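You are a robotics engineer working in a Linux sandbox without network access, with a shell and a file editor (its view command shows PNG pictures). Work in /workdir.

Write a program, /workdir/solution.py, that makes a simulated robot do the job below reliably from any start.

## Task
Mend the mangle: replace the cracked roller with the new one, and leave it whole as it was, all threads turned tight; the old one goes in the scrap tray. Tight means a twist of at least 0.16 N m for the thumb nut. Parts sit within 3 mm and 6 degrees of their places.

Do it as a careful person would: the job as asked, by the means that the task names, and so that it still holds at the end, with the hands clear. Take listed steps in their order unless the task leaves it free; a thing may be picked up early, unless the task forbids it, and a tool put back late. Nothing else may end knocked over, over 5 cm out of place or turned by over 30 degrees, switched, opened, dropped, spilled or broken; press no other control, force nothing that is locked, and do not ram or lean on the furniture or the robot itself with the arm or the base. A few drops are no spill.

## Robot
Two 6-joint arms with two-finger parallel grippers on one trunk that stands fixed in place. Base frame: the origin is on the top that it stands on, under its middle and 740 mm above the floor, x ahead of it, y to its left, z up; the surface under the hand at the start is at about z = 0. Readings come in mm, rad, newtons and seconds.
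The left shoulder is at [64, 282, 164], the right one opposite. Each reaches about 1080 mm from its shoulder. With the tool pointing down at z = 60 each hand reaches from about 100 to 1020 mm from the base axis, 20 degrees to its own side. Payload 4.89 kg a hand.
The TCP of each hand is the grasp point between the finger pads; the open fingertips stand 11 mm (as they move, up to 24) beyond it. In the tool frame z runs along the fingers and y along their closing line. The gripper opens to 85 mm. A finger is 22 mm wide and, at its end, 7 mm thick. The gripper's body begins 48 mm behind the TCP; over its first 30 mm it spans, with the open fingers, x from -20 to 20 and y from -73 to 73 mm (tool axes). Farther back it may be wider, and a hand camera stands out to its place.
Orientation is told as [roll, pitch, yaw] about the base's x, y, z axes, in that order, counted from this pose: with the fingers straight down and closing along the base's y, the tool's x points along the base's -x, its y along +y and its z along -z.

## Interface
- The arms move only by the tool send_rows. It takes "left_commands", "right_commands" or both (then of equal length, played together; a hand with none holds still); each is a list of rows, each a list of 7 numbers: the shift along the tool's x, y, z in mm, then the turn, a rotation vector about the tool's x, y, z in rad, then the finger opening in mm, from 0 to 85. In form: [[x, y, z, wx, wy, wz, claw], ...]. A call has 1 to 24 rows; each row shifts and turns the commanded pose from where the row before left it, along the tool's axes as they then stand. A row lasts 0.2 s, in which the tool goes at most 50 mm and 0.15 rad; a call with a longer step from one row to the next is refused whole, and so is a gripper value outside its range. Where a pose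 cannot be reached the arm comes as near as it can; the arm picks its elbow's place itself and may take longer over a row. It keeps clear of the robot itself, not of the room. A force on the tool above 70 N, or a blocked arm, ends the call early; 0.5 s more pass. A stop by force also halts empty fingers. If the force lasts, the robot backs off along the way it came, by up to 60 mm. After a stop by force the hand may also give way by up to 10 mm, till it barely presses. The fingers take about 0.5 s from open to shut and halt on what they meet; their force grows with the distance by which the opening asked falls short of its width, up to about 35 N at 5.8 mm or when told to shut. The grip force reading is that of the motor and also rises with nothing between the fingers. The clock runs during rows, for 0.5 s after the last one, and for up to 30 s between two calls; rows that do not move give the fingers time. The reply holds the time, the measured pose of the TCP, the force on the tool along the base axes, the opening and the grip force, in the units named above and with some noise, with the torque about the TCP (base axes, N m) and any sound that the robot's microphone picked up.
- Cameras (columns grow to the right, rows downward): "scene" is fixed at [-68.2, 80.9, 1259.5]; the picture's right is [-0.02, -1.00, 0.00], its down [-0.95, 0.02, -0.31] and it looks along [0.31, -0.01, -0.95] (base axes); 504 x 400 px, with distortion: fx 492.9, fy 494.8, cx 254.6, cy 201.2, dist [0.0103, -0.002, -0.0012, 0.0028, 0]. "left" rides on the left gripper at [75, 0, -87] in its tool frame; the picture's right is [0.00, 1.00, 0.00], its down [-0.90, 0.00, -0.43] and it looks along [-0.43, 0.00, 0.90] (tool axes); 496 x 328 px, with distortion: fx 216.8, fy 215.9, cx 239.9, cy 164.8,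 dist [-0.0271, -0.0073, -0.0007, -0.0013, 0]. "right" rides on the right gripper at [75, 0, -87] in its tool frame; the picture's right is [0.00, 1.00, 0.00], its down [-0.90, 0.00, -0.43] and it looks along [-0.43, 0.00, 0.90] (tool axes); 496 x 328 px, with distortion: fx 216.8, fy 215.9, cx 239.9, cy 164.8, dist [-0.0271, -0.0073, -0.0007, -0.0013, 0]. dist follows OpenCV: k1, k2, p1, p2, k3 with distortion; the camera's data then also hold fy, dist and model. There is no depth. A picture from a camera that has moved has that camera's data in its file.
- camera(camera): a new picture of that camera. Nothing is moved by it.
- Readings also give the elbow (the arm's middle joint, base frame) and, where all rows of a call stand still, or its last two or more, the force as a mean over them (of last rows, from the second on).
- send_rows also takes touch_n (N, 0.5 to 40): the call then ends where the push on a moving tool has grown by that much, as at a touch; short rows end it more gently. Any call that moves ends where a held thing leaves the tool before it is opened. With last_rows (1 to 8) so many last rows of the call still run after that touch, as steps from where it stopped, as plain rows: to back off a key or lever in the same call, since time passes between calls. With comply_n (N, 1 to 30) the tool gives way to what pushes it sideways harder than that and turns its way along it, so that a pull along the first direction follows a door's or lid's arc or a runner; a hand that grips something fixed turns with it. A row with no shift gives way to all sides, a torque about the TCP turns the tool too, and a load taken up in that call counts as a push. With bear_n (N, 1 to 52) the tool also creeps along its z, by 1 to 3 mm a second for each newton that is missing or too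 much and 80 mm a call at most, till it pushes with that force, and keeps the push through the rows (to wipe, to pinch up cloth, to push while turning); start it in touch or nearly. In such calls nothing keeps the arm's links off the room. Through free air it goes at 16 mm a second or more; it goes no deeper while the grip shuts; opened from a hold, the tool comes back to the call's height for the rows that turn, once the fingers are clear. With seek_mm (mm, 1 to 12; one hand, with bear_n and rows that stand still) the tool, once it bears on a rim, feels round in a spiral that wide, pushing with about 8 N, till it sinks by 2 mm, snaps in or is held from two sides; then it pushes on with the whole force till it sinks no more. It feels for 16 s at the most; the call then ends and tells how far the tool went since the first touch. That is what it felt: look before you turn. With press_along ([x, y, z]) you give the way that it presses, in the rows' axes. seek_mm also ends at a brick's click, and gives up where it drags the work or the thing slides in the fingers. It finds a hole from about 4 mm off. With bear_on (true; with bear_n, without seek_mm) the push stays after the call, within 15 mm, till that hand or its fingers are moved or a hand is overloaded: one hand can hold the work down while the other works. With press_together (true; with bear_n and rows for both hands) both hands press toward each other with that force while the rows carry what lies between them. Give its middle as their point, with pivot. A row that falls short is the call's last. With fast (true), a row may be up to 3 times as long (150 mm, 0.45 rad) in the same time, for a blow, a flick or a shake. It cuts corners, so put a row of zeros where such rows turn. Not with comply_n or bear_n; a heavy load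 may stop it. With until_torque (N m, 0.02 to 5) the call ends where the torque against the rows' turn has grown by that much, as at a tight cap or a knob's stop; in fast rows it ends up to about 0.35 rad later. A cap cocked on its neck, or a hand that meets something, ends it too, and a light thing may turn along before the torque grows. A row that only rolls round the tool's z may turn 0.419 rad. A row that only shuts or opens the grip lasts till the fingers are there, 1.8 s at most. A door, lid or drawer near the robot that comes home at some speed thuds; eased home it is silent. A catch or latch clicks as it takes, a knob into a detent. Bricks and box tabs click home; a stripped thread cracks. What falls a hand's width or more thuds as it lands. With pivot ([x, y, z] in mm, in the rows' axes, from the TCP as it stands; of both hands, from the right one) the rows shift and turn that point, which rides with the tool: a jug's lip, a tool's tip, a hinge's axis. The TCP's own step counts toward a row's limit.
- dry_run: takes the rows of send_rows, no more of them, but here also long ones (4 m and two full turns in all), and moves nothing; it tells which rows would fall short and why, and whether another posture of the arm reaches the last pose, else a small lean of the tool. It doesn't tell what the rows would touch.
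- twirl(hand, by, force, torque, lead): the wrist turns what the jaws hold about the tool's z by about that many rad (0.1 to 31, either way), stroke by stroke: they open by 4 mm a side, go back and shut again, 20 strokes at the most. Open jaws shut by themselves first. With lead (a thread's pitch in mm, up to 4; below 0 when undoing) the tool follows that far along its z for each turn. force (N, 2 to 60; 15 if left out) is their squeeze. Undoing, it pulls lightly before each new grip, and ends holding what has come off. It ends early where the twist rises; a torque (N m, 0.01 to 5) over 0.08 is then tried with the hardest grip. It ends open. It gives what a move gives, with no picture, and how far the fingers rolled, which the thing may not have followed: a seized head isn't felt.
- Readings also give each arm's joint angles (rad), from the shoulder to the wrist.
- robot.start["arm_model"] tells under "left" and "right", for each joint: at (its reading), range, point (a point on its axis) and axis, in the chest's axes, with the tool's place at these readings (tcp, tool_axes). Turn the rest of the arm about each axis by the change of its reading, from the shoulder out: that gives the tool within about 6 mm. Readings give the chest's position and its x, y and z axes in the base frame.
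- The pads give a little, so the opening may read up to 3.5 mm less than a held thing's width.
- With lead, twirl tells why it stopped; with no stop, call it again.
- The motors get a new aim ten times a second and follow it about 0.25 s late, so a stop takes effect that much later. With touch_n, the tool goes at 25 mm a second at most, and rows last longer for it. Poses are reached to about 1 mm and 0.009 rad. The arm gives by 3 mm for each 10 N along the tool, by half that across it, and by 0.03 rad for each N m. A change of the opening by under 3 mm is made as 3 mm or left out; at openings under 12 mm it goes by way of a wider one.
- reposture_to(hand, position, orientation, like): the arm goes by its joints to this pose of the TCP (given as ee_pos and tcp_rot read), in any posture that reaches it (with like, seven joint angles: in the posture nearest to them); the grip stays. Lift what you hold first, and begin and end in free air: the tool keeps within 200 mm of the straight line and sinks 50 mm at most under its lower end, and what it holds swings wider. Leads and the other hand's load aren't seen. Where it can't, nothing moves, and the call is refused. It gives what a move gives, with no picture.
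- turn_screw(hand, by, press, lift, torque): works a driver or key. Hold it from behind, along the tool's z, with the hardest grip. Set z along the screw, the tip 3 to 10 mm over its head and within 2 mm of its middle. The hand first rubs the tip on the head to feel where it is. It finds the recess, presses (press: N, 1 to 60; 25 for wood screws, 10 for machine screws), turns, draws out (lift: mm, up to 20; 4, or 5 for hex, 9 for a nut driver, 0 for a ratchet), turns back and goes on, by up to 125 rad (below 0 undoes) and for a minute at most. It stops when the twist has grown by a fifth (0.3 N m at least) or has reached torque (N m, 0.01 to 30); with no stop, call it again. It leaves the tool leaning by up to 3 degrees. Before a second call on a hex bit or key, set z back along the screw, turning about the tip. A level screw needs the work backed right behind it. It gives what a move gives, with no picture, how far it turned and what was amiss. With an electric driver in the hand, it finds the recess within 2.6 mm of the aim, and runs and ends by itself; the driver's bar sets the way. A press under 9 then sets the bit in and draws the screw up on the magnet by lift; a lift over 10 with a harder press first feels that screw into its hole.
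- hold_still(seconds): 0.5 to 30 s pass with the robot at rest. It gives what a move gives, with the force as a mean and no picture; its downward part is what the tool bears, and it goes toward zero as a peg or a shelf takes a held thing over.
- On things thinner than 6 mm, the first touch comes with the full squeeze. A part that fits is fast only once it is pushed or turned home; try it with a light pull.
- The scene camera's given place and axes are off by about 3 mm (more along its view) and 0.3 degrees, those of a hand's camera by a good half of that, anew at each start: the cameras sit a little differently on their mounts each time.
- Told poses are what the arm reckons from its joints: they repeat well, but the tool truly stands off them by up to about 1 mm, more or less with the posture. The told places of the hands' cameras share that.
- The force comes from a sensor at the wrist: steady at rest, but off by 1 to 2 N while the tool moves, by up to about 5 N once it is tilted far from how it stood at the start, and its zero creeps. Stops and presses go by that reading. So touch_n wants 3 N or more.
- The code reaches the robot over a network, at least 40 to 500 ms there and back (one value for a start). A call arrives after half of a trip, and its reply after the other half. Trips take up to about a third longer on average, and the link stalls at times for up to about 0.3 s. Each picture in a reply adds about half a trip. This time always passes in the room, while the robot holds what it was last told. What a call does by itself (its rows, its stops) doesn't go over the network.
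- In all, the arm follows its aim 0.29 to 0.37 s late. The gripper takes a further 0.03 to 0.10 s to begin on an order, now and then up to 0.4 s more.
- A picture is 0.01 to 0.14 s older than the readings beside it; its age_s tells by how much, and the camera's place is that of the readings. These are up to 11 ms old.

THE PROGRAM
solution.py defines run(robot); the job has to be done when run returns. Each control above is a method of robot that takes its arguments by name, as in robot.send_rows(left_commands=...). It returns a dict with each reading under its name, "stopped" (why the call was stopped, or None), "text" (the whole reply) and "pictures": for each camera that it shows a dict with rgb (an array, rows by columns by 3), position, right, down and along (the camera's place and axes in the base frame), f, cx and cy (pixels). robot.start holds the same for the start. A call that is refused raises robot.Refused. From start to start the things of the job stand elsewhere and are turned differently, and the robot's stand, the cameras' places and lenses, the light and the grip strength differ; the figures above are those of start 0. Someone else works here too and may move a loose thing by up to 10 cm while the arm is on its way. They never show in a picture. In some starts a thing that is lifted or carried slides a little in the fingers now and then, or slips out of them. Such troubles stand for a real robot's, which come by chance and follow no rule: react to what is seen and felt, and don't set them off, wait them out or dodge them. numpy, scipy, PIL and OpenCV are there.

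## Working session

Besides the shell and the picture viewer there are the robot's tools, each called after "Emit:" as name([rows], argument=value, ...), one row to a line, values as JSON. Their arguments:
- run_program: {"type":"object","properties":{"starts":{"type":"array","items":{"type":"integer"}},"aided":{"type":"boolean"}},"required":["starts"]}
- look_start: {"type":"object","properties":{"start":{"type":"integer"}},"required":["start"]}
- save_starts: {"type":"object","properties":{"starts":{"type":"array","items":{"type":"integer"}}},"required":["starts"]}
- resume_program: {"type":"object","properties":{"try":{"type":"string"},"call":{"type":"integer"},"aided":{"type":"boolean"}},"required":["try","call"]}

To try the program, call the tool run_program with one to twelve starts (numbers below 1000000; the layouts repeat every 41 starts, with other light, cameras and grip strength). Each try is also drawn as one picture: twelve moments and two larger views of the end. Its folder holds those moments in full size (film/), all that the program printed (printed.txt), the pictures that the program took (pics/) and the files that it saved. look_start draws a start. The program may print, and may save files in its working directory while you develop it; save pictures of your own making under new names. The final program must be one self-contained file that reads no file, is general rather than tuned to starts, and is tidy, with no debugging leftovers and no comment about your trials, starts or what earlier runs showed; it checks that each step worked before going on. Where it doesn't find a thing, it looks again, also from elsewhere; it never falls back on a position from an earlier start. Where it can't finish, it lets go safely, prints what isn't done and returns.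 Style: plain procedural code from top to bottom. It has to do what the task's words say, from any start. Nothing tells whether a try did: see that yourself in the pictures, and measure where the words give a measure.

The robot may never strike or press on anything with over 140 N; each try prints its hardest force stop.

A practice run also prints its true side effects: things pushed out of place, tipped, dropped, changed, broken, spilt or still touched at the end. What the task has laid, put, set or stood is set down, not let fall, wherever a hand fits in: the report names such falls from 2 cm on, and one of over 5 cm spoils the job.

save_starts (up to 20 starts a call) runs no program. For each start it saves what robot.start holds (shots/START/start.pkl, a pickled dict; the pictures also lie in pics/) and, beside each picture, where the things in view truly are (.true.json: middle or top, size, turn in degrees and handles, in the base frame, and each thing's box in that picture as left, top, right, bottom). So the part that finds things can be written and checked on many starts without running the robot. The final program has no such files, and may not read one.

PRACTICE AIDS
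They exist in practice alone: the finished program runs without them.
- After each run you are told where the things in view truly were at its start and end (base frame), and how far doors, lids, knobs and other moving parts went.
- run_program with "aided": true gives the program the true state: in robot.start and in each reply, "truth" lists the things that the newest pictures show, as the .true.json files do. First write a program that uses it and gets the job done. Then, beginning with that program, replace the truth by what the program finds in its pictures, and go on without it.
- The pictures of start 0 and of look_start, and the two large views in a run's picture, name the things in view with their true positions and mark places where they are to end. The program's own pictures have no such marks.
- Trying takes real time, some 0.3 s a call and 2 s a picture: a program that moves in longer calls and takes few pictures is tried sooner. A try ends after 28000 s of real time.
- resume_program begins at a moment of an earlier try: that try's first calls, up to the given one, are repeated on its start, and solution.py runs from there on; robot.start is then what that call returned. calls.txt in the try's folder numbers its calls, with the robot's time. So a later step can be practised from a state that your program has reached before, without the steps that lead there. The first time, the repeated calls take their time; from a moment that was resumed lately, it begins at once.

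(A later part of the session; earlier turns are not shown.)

```bash
cd /workdir/dev; cat look.py
```

```text
# ---------------------------------------------------------------- looking for things

def look(hand):
    picture = world['robot'].camera(camera=hand)['pictures'][hand]
    return make_view(picture, hand, measured(hand), reading(hand, 'opening'))


def tour(near):
    """Views from all over the table, beginning near a point."""
    stops = sorted(itertools.product((230, 430, 600), (-640, -320, 0, 320, 640)), key=lambda stop: apart(near, stop))
    for turned, (x, y) in itertools.product((False, True), stops):
        p, R = np.array([x, y, 400.0]), tool_axes(-np.copysign(PI / 2, y) * turned)
        for hand in HANDS[::-1] if y > 0 else HANDS:
            if clearance(hand, p, R, 85, stack(known_boxes())) > 20 and travel(hand, p, R, 85):
                yield look(hand)
                break


def hiding(thing, floor=0.0):
    """Boxes for what could be taken for the thing, or stand in front of it."""
    boxes = known_boxes(thing['name'], 'the scrap tray', 'the cradle' if thing['kind'] == 'new roller' else '')
    boxes += [box(shoulder * (1, 1, 0.5), UPRIGHT, (140, 140, shoulder[2])) for shoulder in world['shoulder'].values()]
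    return [(centre, R, half + 1.5) for centre, R, half in boxes if top((centre, R, half)) > floor + PLATE_TOP]


def make_out(thing, views, least, **where):
    """The pose at which a large thing's colour shows best. While it shows too little, more views are taken."""
    hidden = hiding(thing, where.get('floor', 0))
    found = [entry for view in views for entry in search(view, thing, hidden, **where)]
    more = tour(world['origin'])
    while not any(score > least for score, _ in found):
        view = next(more, None)
        if view is None:
            raise Stuck(f"{thing['name']} is not to be found")
        views.append(view)
        found = search(view, thing, hidden, **where)
    return max(found, key=lambda entry: entry[0])[1]


def look_down_on(p, yaw, lowest_height=190, leeway=4):
    """A close view of a point, from where the hand has room and as little as may be stands in the way.

    The camera looks along yaw, give or take leeway eighths of a turn."""
    stacked = stack(known_boxes())
    screens = stack([solid for solid in known_boxes() if top(solid) > p[2] + 45] + world['fixed'][:1])
    options = []
    for hand, eighths, height, back in itertools.product(HANDS, range(-leeway, leeway + 1), (0, 70, 150), (0, 70, 140)):
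        turn = yaw + eighths * PI / 4
        q, R = p + (lowest_height + height) * Z - back * heading(turn), tool_axes(turn)
        ray = np.c_[np.linspace(p + 12 * Z, q + R @ world['mount'][hand][0], 16), np.linspace(16, 4, 16)]
        cost = height / 30 + back / 30 + (0, 1.5, 0.7, 1.5)[eighths % 4] - min(gap(ray[1:], screens), 5)
        cost += abs(wrap(turn - bearing(-world['aim'][hand][1][:, 0]))) / 5 + 2 * (hand != world['main'])
        options.append((cost, hand, q, R))
    for _, hand, q, R in sorted(options, key=lambda option: option[0]):
        if q[0] > NEAREST_X and clearance(hand, q, R, 85, stacked) > 15:
            if travel(hand, q, R, 85):
                return look(hand)
            if touched():
                break
    return None


def ledges():
    """Boxes on which a small thing may come to lie: the mangle's plate, the tray's floor and the yoke."""
    p, R = world['tray']['pose']
    return [world['fixed'][0], box(np.r_[p[:2], 0], R, (272, 107, 2 * TRAY_FLOOR))] + [
        solids(thing)[0] for thing in world['things'] if thing['kind'] == 'yoke' and thing['at'] == 'seat']


def floor_under(p):
    return max([0] + [top((centre, R, half)) for centre, R, half in ledges()
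                      if (np.abs((p - centre) @ R) < half)[:2].all() and top((centre, R, half)) < p[2] + 10])


def variants(thing, p, R):
    """Poses that the colours alone cannot tell apart."""
    if is_long(thing):
        return [(p + shift * R[:, 0], R) for shift in (0, -14, 14, -28, 28)]
    return [(p, R)] if abs(R[2, 2]) > 0.7 else [(p, R), (p, spin(PI * Z) @ R)]


def is_believed(view, thing, pose, share, score):
    """Whether enough of a thing was seen. A nut that shows its brass needs less outline; on its side it must."""
    p, R = pose
    outlined = share + max(score - 0.6, 0) / 2 > thing['share']
    if thing['kind'] != 'nut':
        return outlined
    brass = sample(shares(view, 'brass'), project(view, p + 0.7 * NUT['edges'][:, :3] @ R.T)).mean()
    return (brass > 0.25 and share > 0.24) or (outlined and abs(R[2, 2]) > 0.7)


def sight(views, thing, near):
    """The pose near a point at which the thing's colours and outline fit close views best, or None."""
    floors = [0] + [top(ledge) for ledge in ledges()
                    if not is_long(thing) and gap(np.array([[*near[:2], top(ledge), 0]]), stack([ledge])) < 100]
    best, best_merit = None, 0.0
    for floor, view in itertools.product(floors, views):
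        for score, rough in search(view, thing, hiding(thing, floor), near, 150 if len(views) == 1 else 30, floor):
            if score > 0.4 and (is_long(thing) or floor_under(rough[0]) == floor):
                for pose in variants(thing, *rough):
                    pose, share = fit_thing(views, thing, pose, 6, 6 * is_long(thing), 0.3)
                    merit = share + 0.2 * score - apart(pose[0], near) / 2000
                    if merit > best_merit and is_believed(view, thing, pose, share, score):
                        best, best_merit = pose, merit
    return best


def examine(thing, near):
    """Look closely for a thing near a point. A small one that is not as it was left is looked at from three sides."""
    left_at, before = thing['pose']
    aim, yaw, views = np.r_[near[:2], 10], bearing(before[:, 0]), []
    for _ in range(7):
        view = look_down_on(aim, yaw + len(views) * PI / 2, 100 if views else 190)
        pose = view and sight(views + [view], thing, aim)
        if not pose:
            return False
        p, R = pose
        views = views + [view] if apart(p, aim) < 15 else []
        as_left = np.linalg.norm(p - left_at) < 10 and min(R[2, 2], before[2, 2]) > 0.7
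        if len(views) >= (1 if is_long(thing) or as_left else 3):
            if R[2, 2] > 0.7 and R[:, 0] @ before[:, 0] < 0:
                R = spin(Z * PI) @ R
            thing.update(pose=(p, R), views=views, at='perch' if floor_under(p) else 'table')
            return True
        aim, yaw = p, bearing(R[:, 0]) if is_long(thing) else yaw
    return False


def sight_fallen(views, thing, near):
    """The pose at which a long thing, lying or leaning, fits views from several sides best, or None."""
    layered = [(view, colour_layers(view, thing['colours'], world['room'])) for view in views]
    rough = [entry for view in views for entry in search(view, thing, hiding(thing), near, 450)[:1]]
    rolls = np.arange(4 if thing['kind'] == 'yoke' else 1) * PI / 4
    slack = np.array([8, 6, 6, 0.2 * (len(rolls) > 1), 0.06, 0.06])
    fits = [fit_pose(views, thing['model'], (p + shift * R[:, 0], R @ spin(roll * X)), slack)
            for score, (p, R) in rough + search_leaning(layered, thing, near) if score > 0.35
            for shift in (-12, 0, 12) for roll in rolls]
    fits = [(pose, share) for pose, share in fits if share > thing['share'] and is_possible(thing, pose)]
    return max(fits, key=lambda fit: fit[1])[0] if fits else None


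def trace(thing, near):
    """Look from four sides for a long thing that has fallen near a point, and may lean on something."""
    for _ in range(3):
        views = [look_down_on(np.r_[near[:2], 60], world['yaw'] + (i + 0.5) * PI / 2, 250, 1) for i in range(4)]
        views = [view for view in views if view]
        pose = len(views) > 1 and sight_fallen(views, thing, near)
        if not pose:
            return False
        p, R = pose
        if np.linalg.norm(p - thing['seat'][0]) < 7:
            thing.update(pose=thing['seat'], at='seat')
            return True
        if apart(p, near) < 90:
            rest = ON_SIDE if thing['kind'] == 'yoke' and abs(R[2, 1]) > abs(R[2, 2]) else UPRIGHT
            axis, height = R[:, 0] * np.copysign(1, R[:, 0] @ thing['pose'][1][:, 0]), half_height(thing, rest)
            flat = p[2] < height + 3
            R = spin(Z * bearing(axis)) @ spin(-np.arcsin(axis[2]) * Y * (not flat)) @ rest
            thing.update(pose=(np.r_[p[:2], height] if flat else p, R), views=views, at='table' if flat else 'perch')
            return True
        near = p
    return False


def find(thing):
    """Find a loose thing: where it was last, else anywhere on the table."""
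    last = thing['pose'][0]
    inspect = trace if is_long(thing) and thing['at'] != 'table' else examine
    thing['at'] = None
    if inspect(thing, last):
        return
    seen = []
    for view in tour(last):
        for score, (p, _) in search(view, thing, hiding(thing))[:4]:
            if score > 0.45 and sum(apart(p, q) < 25 for q in seen) < 2:
                seen.append(p)
                if inspect(thing, p):
                    return
    raise Stuck(f"{thing['name']} is not to be found")


def look_round(fallen):
    """Look again at the loose parts that a fallen thing may have knocked."""
    for thing in world['things']:
        if thing is not fallen and thing['seat'] and thing['at'] == 'table':
            near = apart(thing['pose'][0], fallen['pose'][0]) < (thing['size'][0] + fallen['size'][0]) / 2 + 70
            if near and not examine(thing, thing['pose'][0]):
                thing['at'] = None


def find_tray():
    tray = world['tray']
    view = look_down_on(tray['pose'][0], bearing(tray['pose'][1][:, 1]), 300)
    tray['pose'] = make_out(tray, [view] if view else [], 0.5)


def find_rod(p):
    """Where a seated nut's middle is, measured from right above it."""
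    hand, R = world['main'], tool_axes(world['yaw'])
    for attempt in range(5):
        if not travel(hand, p + (43.5 + 20 * (attempt == 2)) * Z, R, 46):
            break
        view = look(hand)
        (q, _), share = max((fit_pose([view], NUT_DISC, (p + (dx, dy, 0), UPRIGHT), np.array([4, 4, 0, 0, 0, 0]))
                             for dx in range(-8, 9, 4) for dy in range(-16, 17, 4)), key=lambda fit: fit[1])
        if share > 0.28:
            if apart(p, q) < 1.5:
                return q
            p = q
    raise Stuck('a thumb nut is not to be seen on the mangle')


def place_mangle(first, second, crank_sides):
    """Set the mangle's frame from its two rods, with u pointing away from the robot."""
    world['origin'] = (first + second) / 2 * (1, 1, 0)
    world['yaw'] = bearing(second - first) % PI - PI / 2
    world['fixed'] = mangle_boxes(crank_sides) + world['room']


def survey():
    """Find the table, the mangle and what stands round it. Returns the mangle's parts by name."""
    views = []
    for hand in HANDS[::-1]:
        if not travel(hand, *ready_pose(hand), 85):
            raise Stuck('the table cannot be surveyed')
        picture = world['robot'].camera(camera=hand)['pictures'][hand]
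        calibrate(hand, picture)
        views.append(make_view(picture, hand, measured(hand), 85))
    world['table'] = table_bounds(views)
    far, left = world['table'][1]
    world['room'] += [box((far + 50, 0, 500), UPRIGHT, (100, 3000, 1000)), box((0, left + 50, 500), UPRIGHT, (3000, 100, 1000))]
    p = make_out(dict(KINDS['plate'], kind='plate', name='the mangle'), views, 0.3)[0]
    yoke = dict(KINDS['yoke'], kind='yoke', name='the yoke', rests=(UPRIGHT,))
    p, R = make_out(yoke, views, 0.6, near=p, radius=70, floor=YOKE_Z - 8)
    place_mangle(p - ROD_V * R[:, 0], p + ROD_V * R[:, 0], (-1, 1))
    room = {hand: min(clearance(hand, on_mangle(0, v, 260), tool_axes(0), 46, stack(world['room']))
                      for v in (-ROD_V, 0, ROD_V)) for hand in HANDS}
    world['main'] = 'right' if room['right'] > min(room['left'], 24) else 'left'
    view = look_down_on(p, world['yaw'], 210)
    if view:
        views.append(view)
        p, R = make_out(yoke, [view], 0.6, near=p, radius=50, floor=YOKE_Z - 8)
        p, R = fit_thing([view], yoke, (p, R), 6, 0, 0.05)[0]
    handles = [sum(sample(shares(view, 'wood', 'brass'), project(view, on_mangle(0, side * v, 48)))
                   for view in views for v in range(185, 225, 5)) for side in (-1, 1)]
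    crank_sides = (-1,) if handles[0] > handles[1] else (1,)
    world['room'] += leaflet_boxes(views)
    place_mangle(p - ROD_V * R[:, 0], p + ROD_V * R[:, 0], crank_sides)
    rods = [find_rod(on_mangle(0, -ROD_V, NUT_Z))]
    rods.append(find_rod(rods[0] + 2 * ROD_V * heading(world['yaw'] + PI / 2)))
    if abs(apart(*rods) - 2 * ROD_V) > 3:
        raise Stuck('the thumb nuts do not stand as on this mangle')
    place_mangle(*rods, crank_sides)

    across, along = spin(Z * world['yaw']), spin(Z * (world['yaw'] + PI / 2))
    for side, word, rod in zip((-1, 1), ('right', 'left'), rods):
        add_thing('nut', f'the {word} nut', (np.r_[rod[:2], LOOSE_NUT_Z], across))
        add_thing('block', f'the {word} block', (on_mangle(0, side * BLOCK_V, BLOCK_Z), along * (side, side, 1)))
    add_thing('yoke', 'the yoke', (on_mangle(0, 0, YOKE_Z), along))
    old = add_thing('old roller', 'the cracked roller', (on_mangle(0, 0, ROLLER_Z), along))
    world['tray'], new = add_thing('tray', 'the scrap tray'), add_thing('new roller', 'the new roller')
    for thing in (world['tray'], new):
        thing.update(pose=make_out(thing, views, 0.62), at='table')
    new['seat'] = old['seat']
    cradle = add_thing('cradle', 'the cradle')
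    for score, pose in sorted((entry for view in views for entry in search(view, cradle, hiding(cradle))),
                              key=lambda entry: entry[0]):
        if score > 0.7:
            cradle.update(pose=pose, at='table')
    return {thing['name']: thing for thing in world['things']}
```

```bash
cd /workdir/dev; cat job.py; cat dbg.py; cat sab.py
```

```text
# ---------------------------------------------------------------- taking and setting down

def lift(grasp):
    """Lift a gripped thing into the open, a leaning one by its lower end first. Returns whether it came free."""
    hand, thing = grasp['hand'], grasp['thing']
    (p, R), axis = world['aim'][hand], thing['pose'][1][:, 0]
    slope = np.clip(axis[2], -0.15, 0.15) * is_long(thing)
    raised, eased = p + abs(slope) * thing['size'][0] / 2 * Z, spin(slope * heading(bearing(axis) + PI / 2)) @ R
    shifts = [ORIGIN] + grasp['way'] if abs(slope) > 0.02 else grasp['way']
    if all(move(hand, raised + shift, eased, step=5, touch_n=25) for shift in shifts):
        return True
    move(hand, p, R, step=5, touch_n=8)
    return False


def take(grasp):
    """Grip a thing and lift it into the open. Returns whether it is held."""
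    thing, hand, p, R = grasp['thing'], grasp['hand'], grasp['p'], grasp['R']
    slanted = R[2, 2] > -0.99
    if not (travel(hand, p - (110 if slanted else 45) * R[:, 2], R, grasp['jaw'])
            and move_exactly(hand, p - 45 * R[:, 2], R, within=0.8)):
        return False
    if thing['at'] != 'seat':
        view = look(hand)
        pose = fit_thing([view] + thing['views'], thing, thing['pose'], 3, 3 * is_long(thing), 0.1, (5, 4, 3, 2, 2))[0]
        pose, share = fit_thing([view], thing, pose, 0.5, 0, 0.01, (2, 2))
        if share < (0.2 if pose[1][2, 2] > 0.7 else 0.14):
            return False
        turned = np.eye(3) if thing['kind'] == 'nut' else pose[1] @ thing['pose'][1].T
        p, R = pose[0] + turned @ (p - thing['pose'][0]), turned @ R
        thing['pose'] = pose
        move_exactly(hand, p - 45 * R[:, 2], R, within=0.8)
    above = p - 45 * R[:, 2]
    if not move(hand, p, step=5, touch_n=7):
        if np.linalg.norm(measured(hand)[0] - p) > 4:
            move(hand, above, step=15)
            return False
        move(hand, measured(hand)[0] + 3 * Z)
    set_jaw(hand, 0)
    if abs(reading(hand, 'opening') + 0.7 - grasp['width']) < 4.5:
        p, R = measured(hand)
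        was_at, thing['at'] = thing['at'], None
        sag = (grasp['p'][2] - p[2]) * R[2] * (was_at == 'seat')
        world['load'] = dict(grasp, offset=(grasp['offset'] + sag) * (1, 0, 1))
        if lift(grasp):
            return True
        world['load'], thing['at'] = None, was_at
    set_jaw(hand, grasp['jaw'])
    move(hand, above, step=15)
    return False


def check_hold(hand):
    """Measure how the thing sits between the fingers now."""
    load = world['load']
    thing, (p, R), view = load['thing'], measured(hand), look(hand)
    slack = np.array([1.5, 0.3, 4, 0, 0.05, 0.01] if is_long(thing) else [2, 0.3, 4, 0, 0.005, 0.005])
    (q, Q), share = max((fit_pose([view], thing['model'], (p + R @ load['offset'] - slide * Z, R @ load['turn']), slack)
                         for slide in (0, -5, 5, 10, 15, 20)), key=lambda fit: fit[1])
    if share > 0.3:
        load['offset'] = (q - p) @ R - thing['bias']
        if is_long(thing):
            load['turn'] = R.T @ Q


def held_centre(hand):
    p, R = measured(hand)
    return p + R @ world['load']['offset']


def fit_in(hand, centre, R):
    """Lower the held thing into its seat. Returns whether it has come down all the way."""
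    load = world['load']
    for attempt, (du, dv) in enumerate([(0, 0), (0, 0), (1, 0), (-1, 0), (0, 1), (0, -1)]):
        check_hold(hand)
        tool = R @ load['turn'].T
        p = centre + 1.2 * (du * R[:, 1] + dv * R[:, 0]) - tool @ load['offset']
        above = p + load['thing']['free'] * Z
        move_exactly(hand, above, tool)
        move(hand, p - 6 * Z, step=5, touch_n=8 + 2 * attempt)
        if touched():
            if held_centre(hand)[2] - centre[2] > 2.5:
                check_hold(hand)
            if held_centre(hand)[2] - centre[2] > 2.5:
                send(hand, still_rows(0), bear_n=10, seek_mm=4)
            if abs(held_centre(hand)[2] - centre[2]) < 3:
                return True
        move(hand, world['aim'][hand][0] * (1, 1, 0) + above * Z, step=10)
    return False


def lay_down(hand, centre, R):
    """Lower the held thing until it is borne. Returns whether that was at the height expected."""
    load = world['load']
    p = centre - R @ load['level'].T @ load['offset']
    move(hand, p - 8 * Z, step=4, touch_n=5)
    slid_far = reading(hand, 'opening') < load['width'] - 6
    if touched() and measured(hand)[0][2] - p[2] < (30 if slid_far else 20):
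        return True
    world['blocked'].append(box(centre, R, load['thing']['size']))
    move(hand, p + 60 * Z, step=15)
    return False


def release(hand, at):
    load, world['load'] = world['load'], None
    p, R = measured(hand)
    thing = load['thing']
    thing.update(at=at, pose=thing['seat'] if at == 'seat' else (p + R @ load['offset'], R @ load['level']))
    set_jaw(hand, load['jaw'])
    move(hand, p - 45 * R[:, 2], step=15)


def put(hand, goal):
    """Set the held thing down at its goal or, failing that, on the table."""
    load = world['load']
    thing = load['thing']
    for goal in (goal, 'table', 'table', 'table'):
        place = choose_place(hand, load, goal, places_for(thing, goal))
        if place:
            centre, R = place[1]
            tool = R @ load['level'].T
            hover = thing['free'] + 12 if goal == 'seat' else 40
            if not travel(hand, centre - tool @ load['offset'] + hover * Z, tool):
                world['blocked'].append(box(centre, R, thing['size']))
            elif (fit_in if goal == 'seat' else lay_down)(hand, centre, R):
                release(hand, goal)
                return
    raise Stuck(f"there is no place for {thing['name']}")


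def note_drop():
    """Let what has slipped out come to rest, and note where to look for it."""
    load, world['load'] = world['load'], None
    thing, hand = load['thing'], load['hand']
    p, R = measured(hand)
    centre, seat = p + R @ load['offset'], thing['seat'][0]
    if not is_long(thing) and apart(centre, seat) < 60 and centre[2] > seat[2] - 10:
        thing.update(at='seat', pose=thing['seat'])
    else:
        thing.update(at=None, pose=(centre, R @ load['level']))
    world['robot'].hold_still(seconds=4)
    set_jaw(hand, load['jaw'])
    move(hand, p - 30 * R[:, 2], step=15)


def lies_in_tray(roller):
    (p, R), (centre, axes) = roller['pose'], world['tray']['pose']
    ends = (np.array([p - 110 * R[:, 0], p + 110 * R[:, 0]]) - centre) @ axes
    return (np.abs(ends) < (138, 50, 20)).all()


def bring(thing, goal):
    """Take a thing from wherever it is to its 'seat', the 'tray' or a free place on the 'table'."""
    failed = []
    for _ in range(12):
        was_at = thing['at']
        if was_at != 'seat':
            find(thing)
        if was_at is None:
            look_round(thing)
        if goal == 'tray':
            find_tray()
        if thing['at'] == goal == 'table' or (goal == 'tray' and lies_in_tray(thing)):
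            return
        grasp = plan(thing, goal, failed) or plan(thing, 'table', failed)
        if grasp is None:
            raise Stuck(f"{thing['name']} lies where it cannot be taken")
        try:
            if take(grasp):
                failed = []
                put(grasp['hand'], grasp['goal'])
                if thing['at'] == goal != 'tray':
                    return
            else:
                failed.append(grasp)
                if len(failed) > 1:
                    thing['at'] = None
        except Dropped:
            note_drop()
    raise Stuck(f"{thing['name']} could not be brought to the {goal}")


# ---------------------------------------------------------------- the threads

def go_to_nut(nut, height):
    """Put the open fingers round a nut on its rod."""
    hand, p = world['main'], np.r_[nut['seat'][0][:2], height + nut['grip']]
    if not (travel(hand, p + 25 * Z, tool_axes(world['yaw']), 46) and move(hand, p, step=5, touch_n=7)):
        raise Stuck(f"{nut['name']} cannot be reached")
    return hand


def regrip(hand, nut, roll, height):
    """Open, roll the wrist to this angle, and grip the nut again squarely on its rod."""
    send(hand, still_rows(40, 1) + roll_rows(roll - wrist_roll(hand), 40) + still_rows(40))
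    world['aim'][hand] = measured(hand)
    upright = tool_axes(bearing(-measured(hand)[1][:, 0]))
    move_exactly(hand, np.r_[nut['seat'][0][:2], height + nut['grip']], upright, within=0.9)
    idle = force(hand)
    set_jaw(hand, 0)
    if not 24 < reading(hand, 'opening') < 33:
        raise Stuck(f"{nut['name']} is not on its rod")
    return idle


def leave_nut(hand):
    send(hand, still_rows(46) + roll_rows(np.clip(wrist_roll(hand), -2.5, 2.5) - wrist_roll(hand), 46))
    move(hand, world['aim'][hand][0] + 25 * Z, step=15)


def unscrew(nut):
    """Turn a nut back, stroke by stroke, until it follows a light pull."""
    hand, height, stroke = go_to_nut(nut, NUT_Z), NUT_Z, 5.8
    rise = stroke / (2 * PI) * THREAD_PITCH
    for _ in range(14):
        idle = regrip(hand, nut, stroke / 2, height)
        send(hand, roll_rows(-stroke, 0, -rise) + [[0, 0, -2.5, 0, 0, 0, 0]] + still_rows(0, 3))
        free = idle[2] - force(hand)[2] < 2.5
        send(hand, [[0, 0, 2.5, 0, 0, 0, 0]])
        height = min(height + rise, LOOSE_NUT_Z)
        if free and height > LOOSE_NUT_Z - 2:
            leave_nut(hand)
            return
    raise Stuck(f"{nut['name']} does not come off its thread")


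def twist_home(hand, nut):
    """Turn a seated nut on in small steps until it stands fast. Returns the greatest twist that it bore."""
    if wrist_roll(hand) > 1.4:
        regrip(hand, nut, wrist_roll(hand) - PI, NUT_Z)
    send(hand, roll_rows(-0.02, 0) + still_rows(0))
    idle, greatest = reading(hand, 'ft_torque')[2], 0.0
    for _ in range(60):
        send(hand, roll_rows(0.025, 0) + still_rows(0, 1))
        greatest = max(greatest, reading(hand, 'ft_torque')[2] - max(idle, 0))
        if greatest > FINAL_TWIST:
            break
    return greatest


def tighten(nut):
    """Run a loose nut down its thread and turn it tight. Returns the twist reached."""
    hand, height, stroke = go_to_nut(nut, LOOSE_NUT_Z), LOOSE_NUT_Z, 1.75 * PI
    fall = stroke / (2 * PI) * THREAD_PITCH
    for count in range(16):
        regrip(hand, nut, -2.9, height)
        rows = [[0, 0, 1.0 * (count == 0), 0, 0, 0, 0]] + roll_rows(stroke, 0, fall)
        if not send(hand, rows, until_torque=0.15):
            twist = twist_home(hand, nut)
            if twist > 1.5 * TIGHT_TWIST:
                leave_nut(hand)
                if count < 3:
                    raise Stuck(f"{nut['name']} stands fast too high on its rod")
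                return twist
        height = max(height - fall, NUT_Z)
    raise Stuck(f"{nut['name']} does not turn tight")


# ---------------------------------------------------------------- the job

def let_go():
    """Set down what is held, as gently as can be, and take the hands away."""
    hand = world['load'] and world['load']['hand']
    try:
        if hand:
            put(hand, 'table')
    except Stuck:
        move(hand, world['aim'][hand][0] * (1, 1, 0), step=5, touch_n=5)
        release(hand, 'table')
    for hand in HANDS:
        if world['aim'][hand][0][2] < 300:
            move(hand, world['aim'][hand][0] + 40 * Z, jaw=max(world['jaw'][hand], 46), step=10)
            move(hand, np.r_[world['aim'][hand][0][:2], 400])


def begin(robot):
    world.update(robot=robot, reply=robot.start, main=HANDS[0], busy=None, load=None, things=[], blocked=[], origin=300 * X)
    world['aim'] = {hand: measured(hand) for hand in HANDS}
    world['jaw'] = {hand: 85 for hand in HANDS}
    world['mount'] = {hand: CAMERA_MOUNT for hand in HANDS}
    world['shoulder'] = {hand: np.add(robot.start['chest position'], robot.start['arm_model'][hand]['point'][0])
                         for hand in HANDS}
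    world['feet'] = np.array([(*world['shoulder'][hand][:2], z, 78) for hand in HANDS for z in (0, 50, 100, 160)])
    world['resting'] = {hand: arm_posture(hand, *standby_pose(hand))[2] for hand in HANDS}
    world['fixed'] = world['room'] = [box(*solid) for solid in MAST]


def run(robot):
    begin(robot)
    nuts, blocks = ['the right nut', 'the left nut'], ['the right block', 'the left block']
    steps = [step for nut in nuts for step in ((nut, 'unscrewed'), (nut, 'table'))]
    steps += [(name, 'table') for name in ['the yoke'] + blocks] + [('the cracked roller', 'tray')]
    steps += [(name, 'seat') for name in ['the new roller'] + blocks + ['the yoke']]
    steps += [step for nut in nuts for step in ((nut, 'seat'), (nut, 'tightened'))]
    try:
        for hand in sorted(HANDS, key=lambda hand: abs(world['aim'][hand][0][1])):
            move(hand, *ready_pose(hand), 85)
        for hand in HANDS:
            move(hand, *standby_pose(hand))
        things = survey()
        while steps:
            name, goal = steps[0]
            if goal == 'unscrewed':
                unscrew(things[name])
            elif goal == 'tightened':
                print(f'{name} is tight at {tighten(things[name]):.2f} N m')
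            else:
                bring(things[name], goal)
            steps.pop(0)
        for hand in HANDS:
            stand_by(hand)
        print('The mangle is mended.')
    except (Stuck, robot.Refused) as trouble:
        print(f'Stopped: {trouble}. Not done: ' + ', '.join(f'{name} ({goal})' for name, goal in steps))
        try:
            let_go()
        except (Stuck, Dropped, robot.Refused) as trouble:
            print(f'The hands could not be cleared: {trouble}')


# ======== debugging wrappers (never in the final file)
import pickle, time, traceback, functools
np.set_printoptions(suppress=True, linewidth=200, precision=1)
DBG = {'n': 0, 'truth': None, 'last': {}}
say = print
TRUE_NAME = {'nut': 'thumb nut', 'block': 'bearing block', 'yoke': 'yoke bar', 'old roller': 'cracked roller', 'new roller': 'new roller', 'tray': 'scrap tray', 'cradle': 'roller cradle'}


def log(*a):
    with open('log.txt', 'a') as f: say(f"{world['reply']['t']:.0f}", *a, file=f)


def print(*a):
    log(*a); say(*a)


def state(hand):
    r = world['reply']; h = hand
    return f"{h[0]} {r[h+'_ee_pos']} {r[h+'_tcp_rot']} F{force(h).round(1).tolist()} T{r[h+'_ft_torque']} op {r[h+'_opening']} " + ' '.join(l for l in r['text'].split('\n') if 'heard' in l)


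class Spy:
    def __init__(s, robot): s.r = robot
    def __getattr__(s, n): return getattr(s.r, n)
    def camera(s, camera):
        r = s.r.camera(camera=camera); DBG['n'] += 1; DBG['truth'] = r.get('truth')
        tag = '-'.join(f.name for f in traceback.extract_stack()[-6:-1] if f.name not in ('look', 'inner', 'look_down_on', '_look'))[-40:]
        pickle.dump((dict(r['pictures'][camera]), r.get('truth'), {k: v for k, v in world['reply'].items() if k not in ('pictures', 'truth', 'text', 'arm_model')}), open(f"p{DBG['n']:03d}_{tag.split('-')[-1].replace('_', '')}_{camera}.pkl", 'wb'))
        return r


def true_near(thing, p):
    c = [t for t in DBG['truth'] or [] if t['name'] == TRUE_NAME.get(thing['kind'])]
    return min(c, key=lambda t: np.linalg.norm(np.array(t['centre']) - p)) if c else None


def versus(thing, pose):
    t = true_near(thing, pose[0])
    s = f"{pose[0]} yaw {np.degrees(bearing(pose[1][:, 0])):.1f} z {pose[1][:, 2].round(1)}"
    return s + (f" | err {pose[0] - t['centre']} tyaw {t['yaw']} tilt {t['tilt']}" if t else ' | no truth')


def wrap_with(name, after=None, before=None):
    f = globals()[name]
    def inner(*a, **k):
        if before: before(*a, **k)
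        t0 = time.process_time(); r = f(*a, **k); DBG['dt'] = time.process_time() - t0
        if after: after(r, *a, **k)
        return r
    globals()[name] = inner


def _send(r, hand, rows, **o):
    if not r or o.get('seek_mm') or 'heard' in world['reply']['text']:
        log('  STOP' if not r else '  note', o, (world['reply']['stopped'] or 'none')[:90], state(hand))
        if not world['reply']['stopped'] and not r: log('   TEXT', ' / '.join(l for l in world['reply']['text'].split('\n') if not l.startswith(('left_', 'right_', 'chest', 't:')))[:300])


def _plan(g, thing, goal, failed):
    if not g: log('plan', thing['name'], goal, 'NONE', f"{DBG['dt']:.1f}s"); return
    e = Rotation.from_matrix(g['R'] @ np.diag([-1., 1, -1])).as_euler('xyz', degrees=True)
    log('plan', thing['name'], goal, g['hand'], g['p'], e, 'jaw', round(g['jaw']), 'off', g['offset'], 'way', [w.round().tolist() for w in g['way']], f"{DBG['dt']:.1f}s")


def _hold(r, hand):
    l = world['load']; p, R = measured(hand); t = true_near(l['thing'], p)
    log(f"  hold p{DBG['n']}", l['thing']['kind'], l['offset'], 'tilt', np.degrees(Rotation.from_matrix(l['level'].T @ l['turn']).as_rotvec()), 'err', (l['offset'] - (t['centre'] - p) @ R) if t else None)


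wrap_with('send', _send)
wrap_with('plan', _plan)
wrap_with('check_hold', _hold)
wrap_with('sight', lambda r, views, thing, near: log(f"  sight p{DBG['n']} x{len(views)}", thing['name'], near, '->', versus(thing, r) if r else f'None {true_near(thing, near)}', f"{DBG['dt']:.1f}s"))
wrap_with('trace', lambda r, thing, near: log(f"  trace p{DBG['n']}", thing['name'], near, '->', versus(thing, thing['pose']) + ' ' + thing['at'] + f" axis {thing['pose'][1][:, 0].round(2).tolist()}" if r else f'None {true_near(thing, near)}', f"{DBG['dt']:.1f}s"))
wrap_with('make_out', lambda r, thing, *a, **k: log(f"  make_out p{DBG['n']}", thing['name'], versus(thing, r)))
wrap_with('find_rod', lambda r, p: log(f"  rod p{DBG['n']}", p, '->', r))
wrap_with('take', lambda r, g: log(f"  take p{DBG['n']}", r, versus(g['thing'], g['thing']['pose']) if g['thing']['pose'] is not g['thing']['seat'] else '', state(g['hand'])))
wrap_with('route', lambda r, hand, s, g, jaw: (r is None or len(r) > 2 or DBG['dt'] > 1.5) and log('  route', hand, s[0], g[0], r and [q[0] for q in r], f"{DBG['dt']:.1f}s"))
wrap_with('fit_in', lambda r, hand, c, R: log('  fit_in', r, held_centre(hand) - c))
wrap_with('lay_down', lambda r, hand, c, R: log('  lay_down', r, c, held_centre(hand) - c))
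wrap_with('bring', before=lambda t, g: log('== bring', t['name'], g))
wrap_with('unscrew', lambda r, n: log('== unscrewed', n['name']))
wrap_with('regrip', lambda r, hand, nut, roll, h: log('  regrip', round(h, 1), r, state(hand)))
wrap_with('twist_home', lambda r, hand, nut: log('  twist', r, state(hand)))
wrap_with('note_drop', before=lambda: (log('DROPPED', world['load']['thing']['name'], state(world['load']['hand'])), say('DROPPED', world['load']['thing']['name'])))
wrap_with('survey', lambda r: log('survey', world['origin'], round(world['yaw'], 4), world['main'], 'table', world['table'].tolist(), 'crank', world['fixed'][3][0], 'room', [b[0] for b in world['room']], {n: t['pose'] and t['pose'][0] for n, t in r.items() if t['at'] != 'seat'}))
_run = run


def run(robot):
    try: _run(Spy(robot))
    except Exception:
        log(traceback.format_exc()); say(traceback.format_exc()[-900:])


# ======== practice harness: opens the fingers on purpose, to rehearse the recovery
SAB = {'rng': None, 'armed': False, 'first': True}
_send0, _bring0, _take0 = send, bring, take


def bring(thing, goal):
    if SAB['rng'] is None:
        SAB['rng'] = np.random.default_rng(int(world['robot'].start['pictures']['scene']['rgb'].sum()) + SALT)
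    SAB['first'] = True
    return _bring0(thing, goal)


def take(grasp):
    SAB['armed'] = False
    r = _take0(grasp)
    if r:
        SAB['armed'] = SAB['first'] and SAB['rng'].random() < FOCUS[grasp['thing']['kind'].split()[-1]]
        SAB['first'], SAB['at'] = False, SAB['rng'].uniform(2, REACH)
    return r


def send(hand, rows, **o):
    load = world['load']
    if load and SAB['armed'] and not o:
        p, R = world['aim'][hand]; seat = load['thing']['seat'][0]; leaving = load['goal'] != 'seat'
        for n, row in enumerate(rows):
            p, R = p + R @ row[:3], R @ spin(row[3:6])
            if not leaving and apart(p, seat) < SAB['at']:
                SAB['armed'] = False
                rows = [list(r) for r in rows[:n + 1]] + still_rows(0, 1) + still_rows(min(85, reading(hand, 'opening') + 12), 3)
                world['load'] = None
                _send0(hand, rows); world['load'] = load
                return _send0(hand, still_rows(0, 4))
    return _send0(hand, rows, **o)


SALT, REACH, FOCUS = 0, 8, dict(nut=0.5, block=0.5, yoke=1, roller=1)
```

```bash
cd /workdir/dev; mkdir -p old/v21; cp core.py vis.py mod.py find.py plan.py look.py job.py dbg.py sab.py old/v21/; cat lg.sh; ls ../runs | tail -15; W=230 ./lg.sh 023_start83 400 640
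```

```text
#!/bin/bash
# lg.sh dir from-time [to-time]
grep -v regrip /workdir/runs/$1/log.txt | awk -v a=$2 -v b=${3:-99999} '$1+0>=a && $1+0<=b' | sed -e "s/stopped in row [0-9]* (right hand): //; s/the force on the tool changed by as much as was asked; the *r* *//; s/'name': //; s/'size': \[[^]]*\], //; s/\.0\([],]\)/\1/g; s/  */ /g; s/the //g" | sed -e "s,force on tool changed by as much as was asked; r ,,; s, T\[[^]]*\],," | cut -c1-${W:-190}
022_start75
022_start76
022_start77
023_start102
023_start112
023_start114
023_start69
023_start83
023_start86
023_start87
023_start89
023_start91
023_start93
023_start96
023_start98
405 STOP {'touch_n': 5} [560.6, -234.9, 51.6] [-0.002, -0.003, 0.005] F[-0.1, -0.1, 1.3] op 32.0 
405 lay_down True [ 560. -234.9 27. ] [ 0.7 -0.1 0.2]
408 == bring cracked roller tray
415 make_out p8 scrap tray [ 368. -594.2 15. ] yaw 0.0 z [0. 0. 1.] | err [-1. 0.8 0. ] tyaw -90.0 tilt 0
415 plan cracked roller tray right [ 348.6 -249.7 138. ] [ 0. 0. 90.] jaw 58 off [0. 0. 8.] way [[0, 0, 57]] 0.0s
433 take p8 True r [349, -249.8, 194.5] [0, 0.003, 1.567] F[-0.5, 0, -3.9] op 41.6 
445 STOP {'touch_n': 5} [368.6, -594.6, 33.5] [0.003, -0.005, -0.004] F[-0.2, 0.3, -3.2] op 41.6 
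445 lay_down True [ 368. -594.2 25. ] [ 0.6 -0.4 0.3]
473 trace p12 cracked roller [ 368.6 -594.6 25.3] -> [ 369.2 -590.9 21. ] yaw -0.1 z [0. 0. 1.] | err [-0.8 0.1 -4. ] tyaw 180.0 tilt 27 table axis [1, -0, 0] 5.3s
482 make_out p13 scrap tray [ 369.9 -594.2 15. ] yaw 180.0 z [0. 0. 1.] | err [0.9 0.8 0. ] tyaw -90.0 tilt 0
482 == bring new roller seat
501 STOP {} stopped in row 10 (left hand): arm was blocked; commanded pose is now measured l [567.1, 401.5, 355.6] [0.003, 0, 0.312] F[-1.4, 0.5, 0.1] op 85.2 
504 STOP {} stopped in row 3 (left hand): arm was blocked (forearm on something outside); comm l [568.3, 401.2, 357.9] [0.002, 0.002, 0.286] F[-0.5, 0.5, 0] op 85.2 
512 STOP {} stopped in row 5 (left hand): arm was blocked (forearm on something outside); comm l [549.8, 400.1, 399.5] [-0.008, 0, -0.005] F[-0.7, 0.5, 0] op 85.2 
520 STOP {} stopped in row 7 (left hand): arm was blocked (forearm on something outside); comm l [335.1, 459, 400.3] [-0.009, -0.01, -0.003] F[-0.9, 0.5, 0.4] op 85.2 
556 STOP {} stopped in row 9 (left hand): arm was blocked; commanded pose is now measured l [540, 400.9, 356] [-0.006, 0.009, 0.297] F[-0.3, 0.5, 0.1] op 85.2 
559 STOP {} stopped in row 3 (left hand): arm was blocked; commanded pose is now measured l [566.2, 398.8, 345.7] [-0.003, 0.01, 0.321] F[-0.8, 0.1, -0.2] op 85.2 
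562 STOP {} stopped in row 3 (left hand): arm was blocked; commanded pose is now measured l [578.5, 397.3, 335.4] [-0.005, 0.012, 0.344] F[-1.1, 0.8, -0.1] op 85.2 
565 STOP {} stopped in row 3 (left hand): arm was blocked; commanded pose is now measured l [602.7, 396.1, 327.4] [-0.005, 0.009, 0.37] F[-0.8, 0.7, -0.1] op 85.2 
574 STOP {} stopped in row 8 (left hand): arm was blocked; commanded pose is now measured l [447.4, 414.2, 315.8] [0, 0.007, 0.284] F[-1.1, 0.6, 0.1] op 85.2 
578 STOP {} stopped in row 3 (left hand): arm was blocked; commanded pose is now measured l [492.9, 408.8, 307.3] [-0.002, -0.009, 0.323] F[-1, 0.1, -0.2] op 85.2 
581 STOP {} stopped in row 9 (left hand): force on tool passed its limit at 70 N (readings l [757.6, 384.2, 224.7] [0.002, -0.001, 0.606] F[-3.2, 0.6, -1.5] op 85.2 
602 sight p18 x1 new roller [405.5 9.7 10. ] -> [398. 16.6 19.7] yaw 170.8 z [0. 0. 1.] | err [ 0. 0.6 -1.3] tyaw 171.0 tilt 95 0.4s
602 plan new roller seat NONE 0.1s
602 plan new roller table left [398.9 4.4 37.1] [ -36.1 -16.4 -177.5] jaw 58 off [ 4.7 0. 20.8] way [[0, 0, 45]] 1.0s
```

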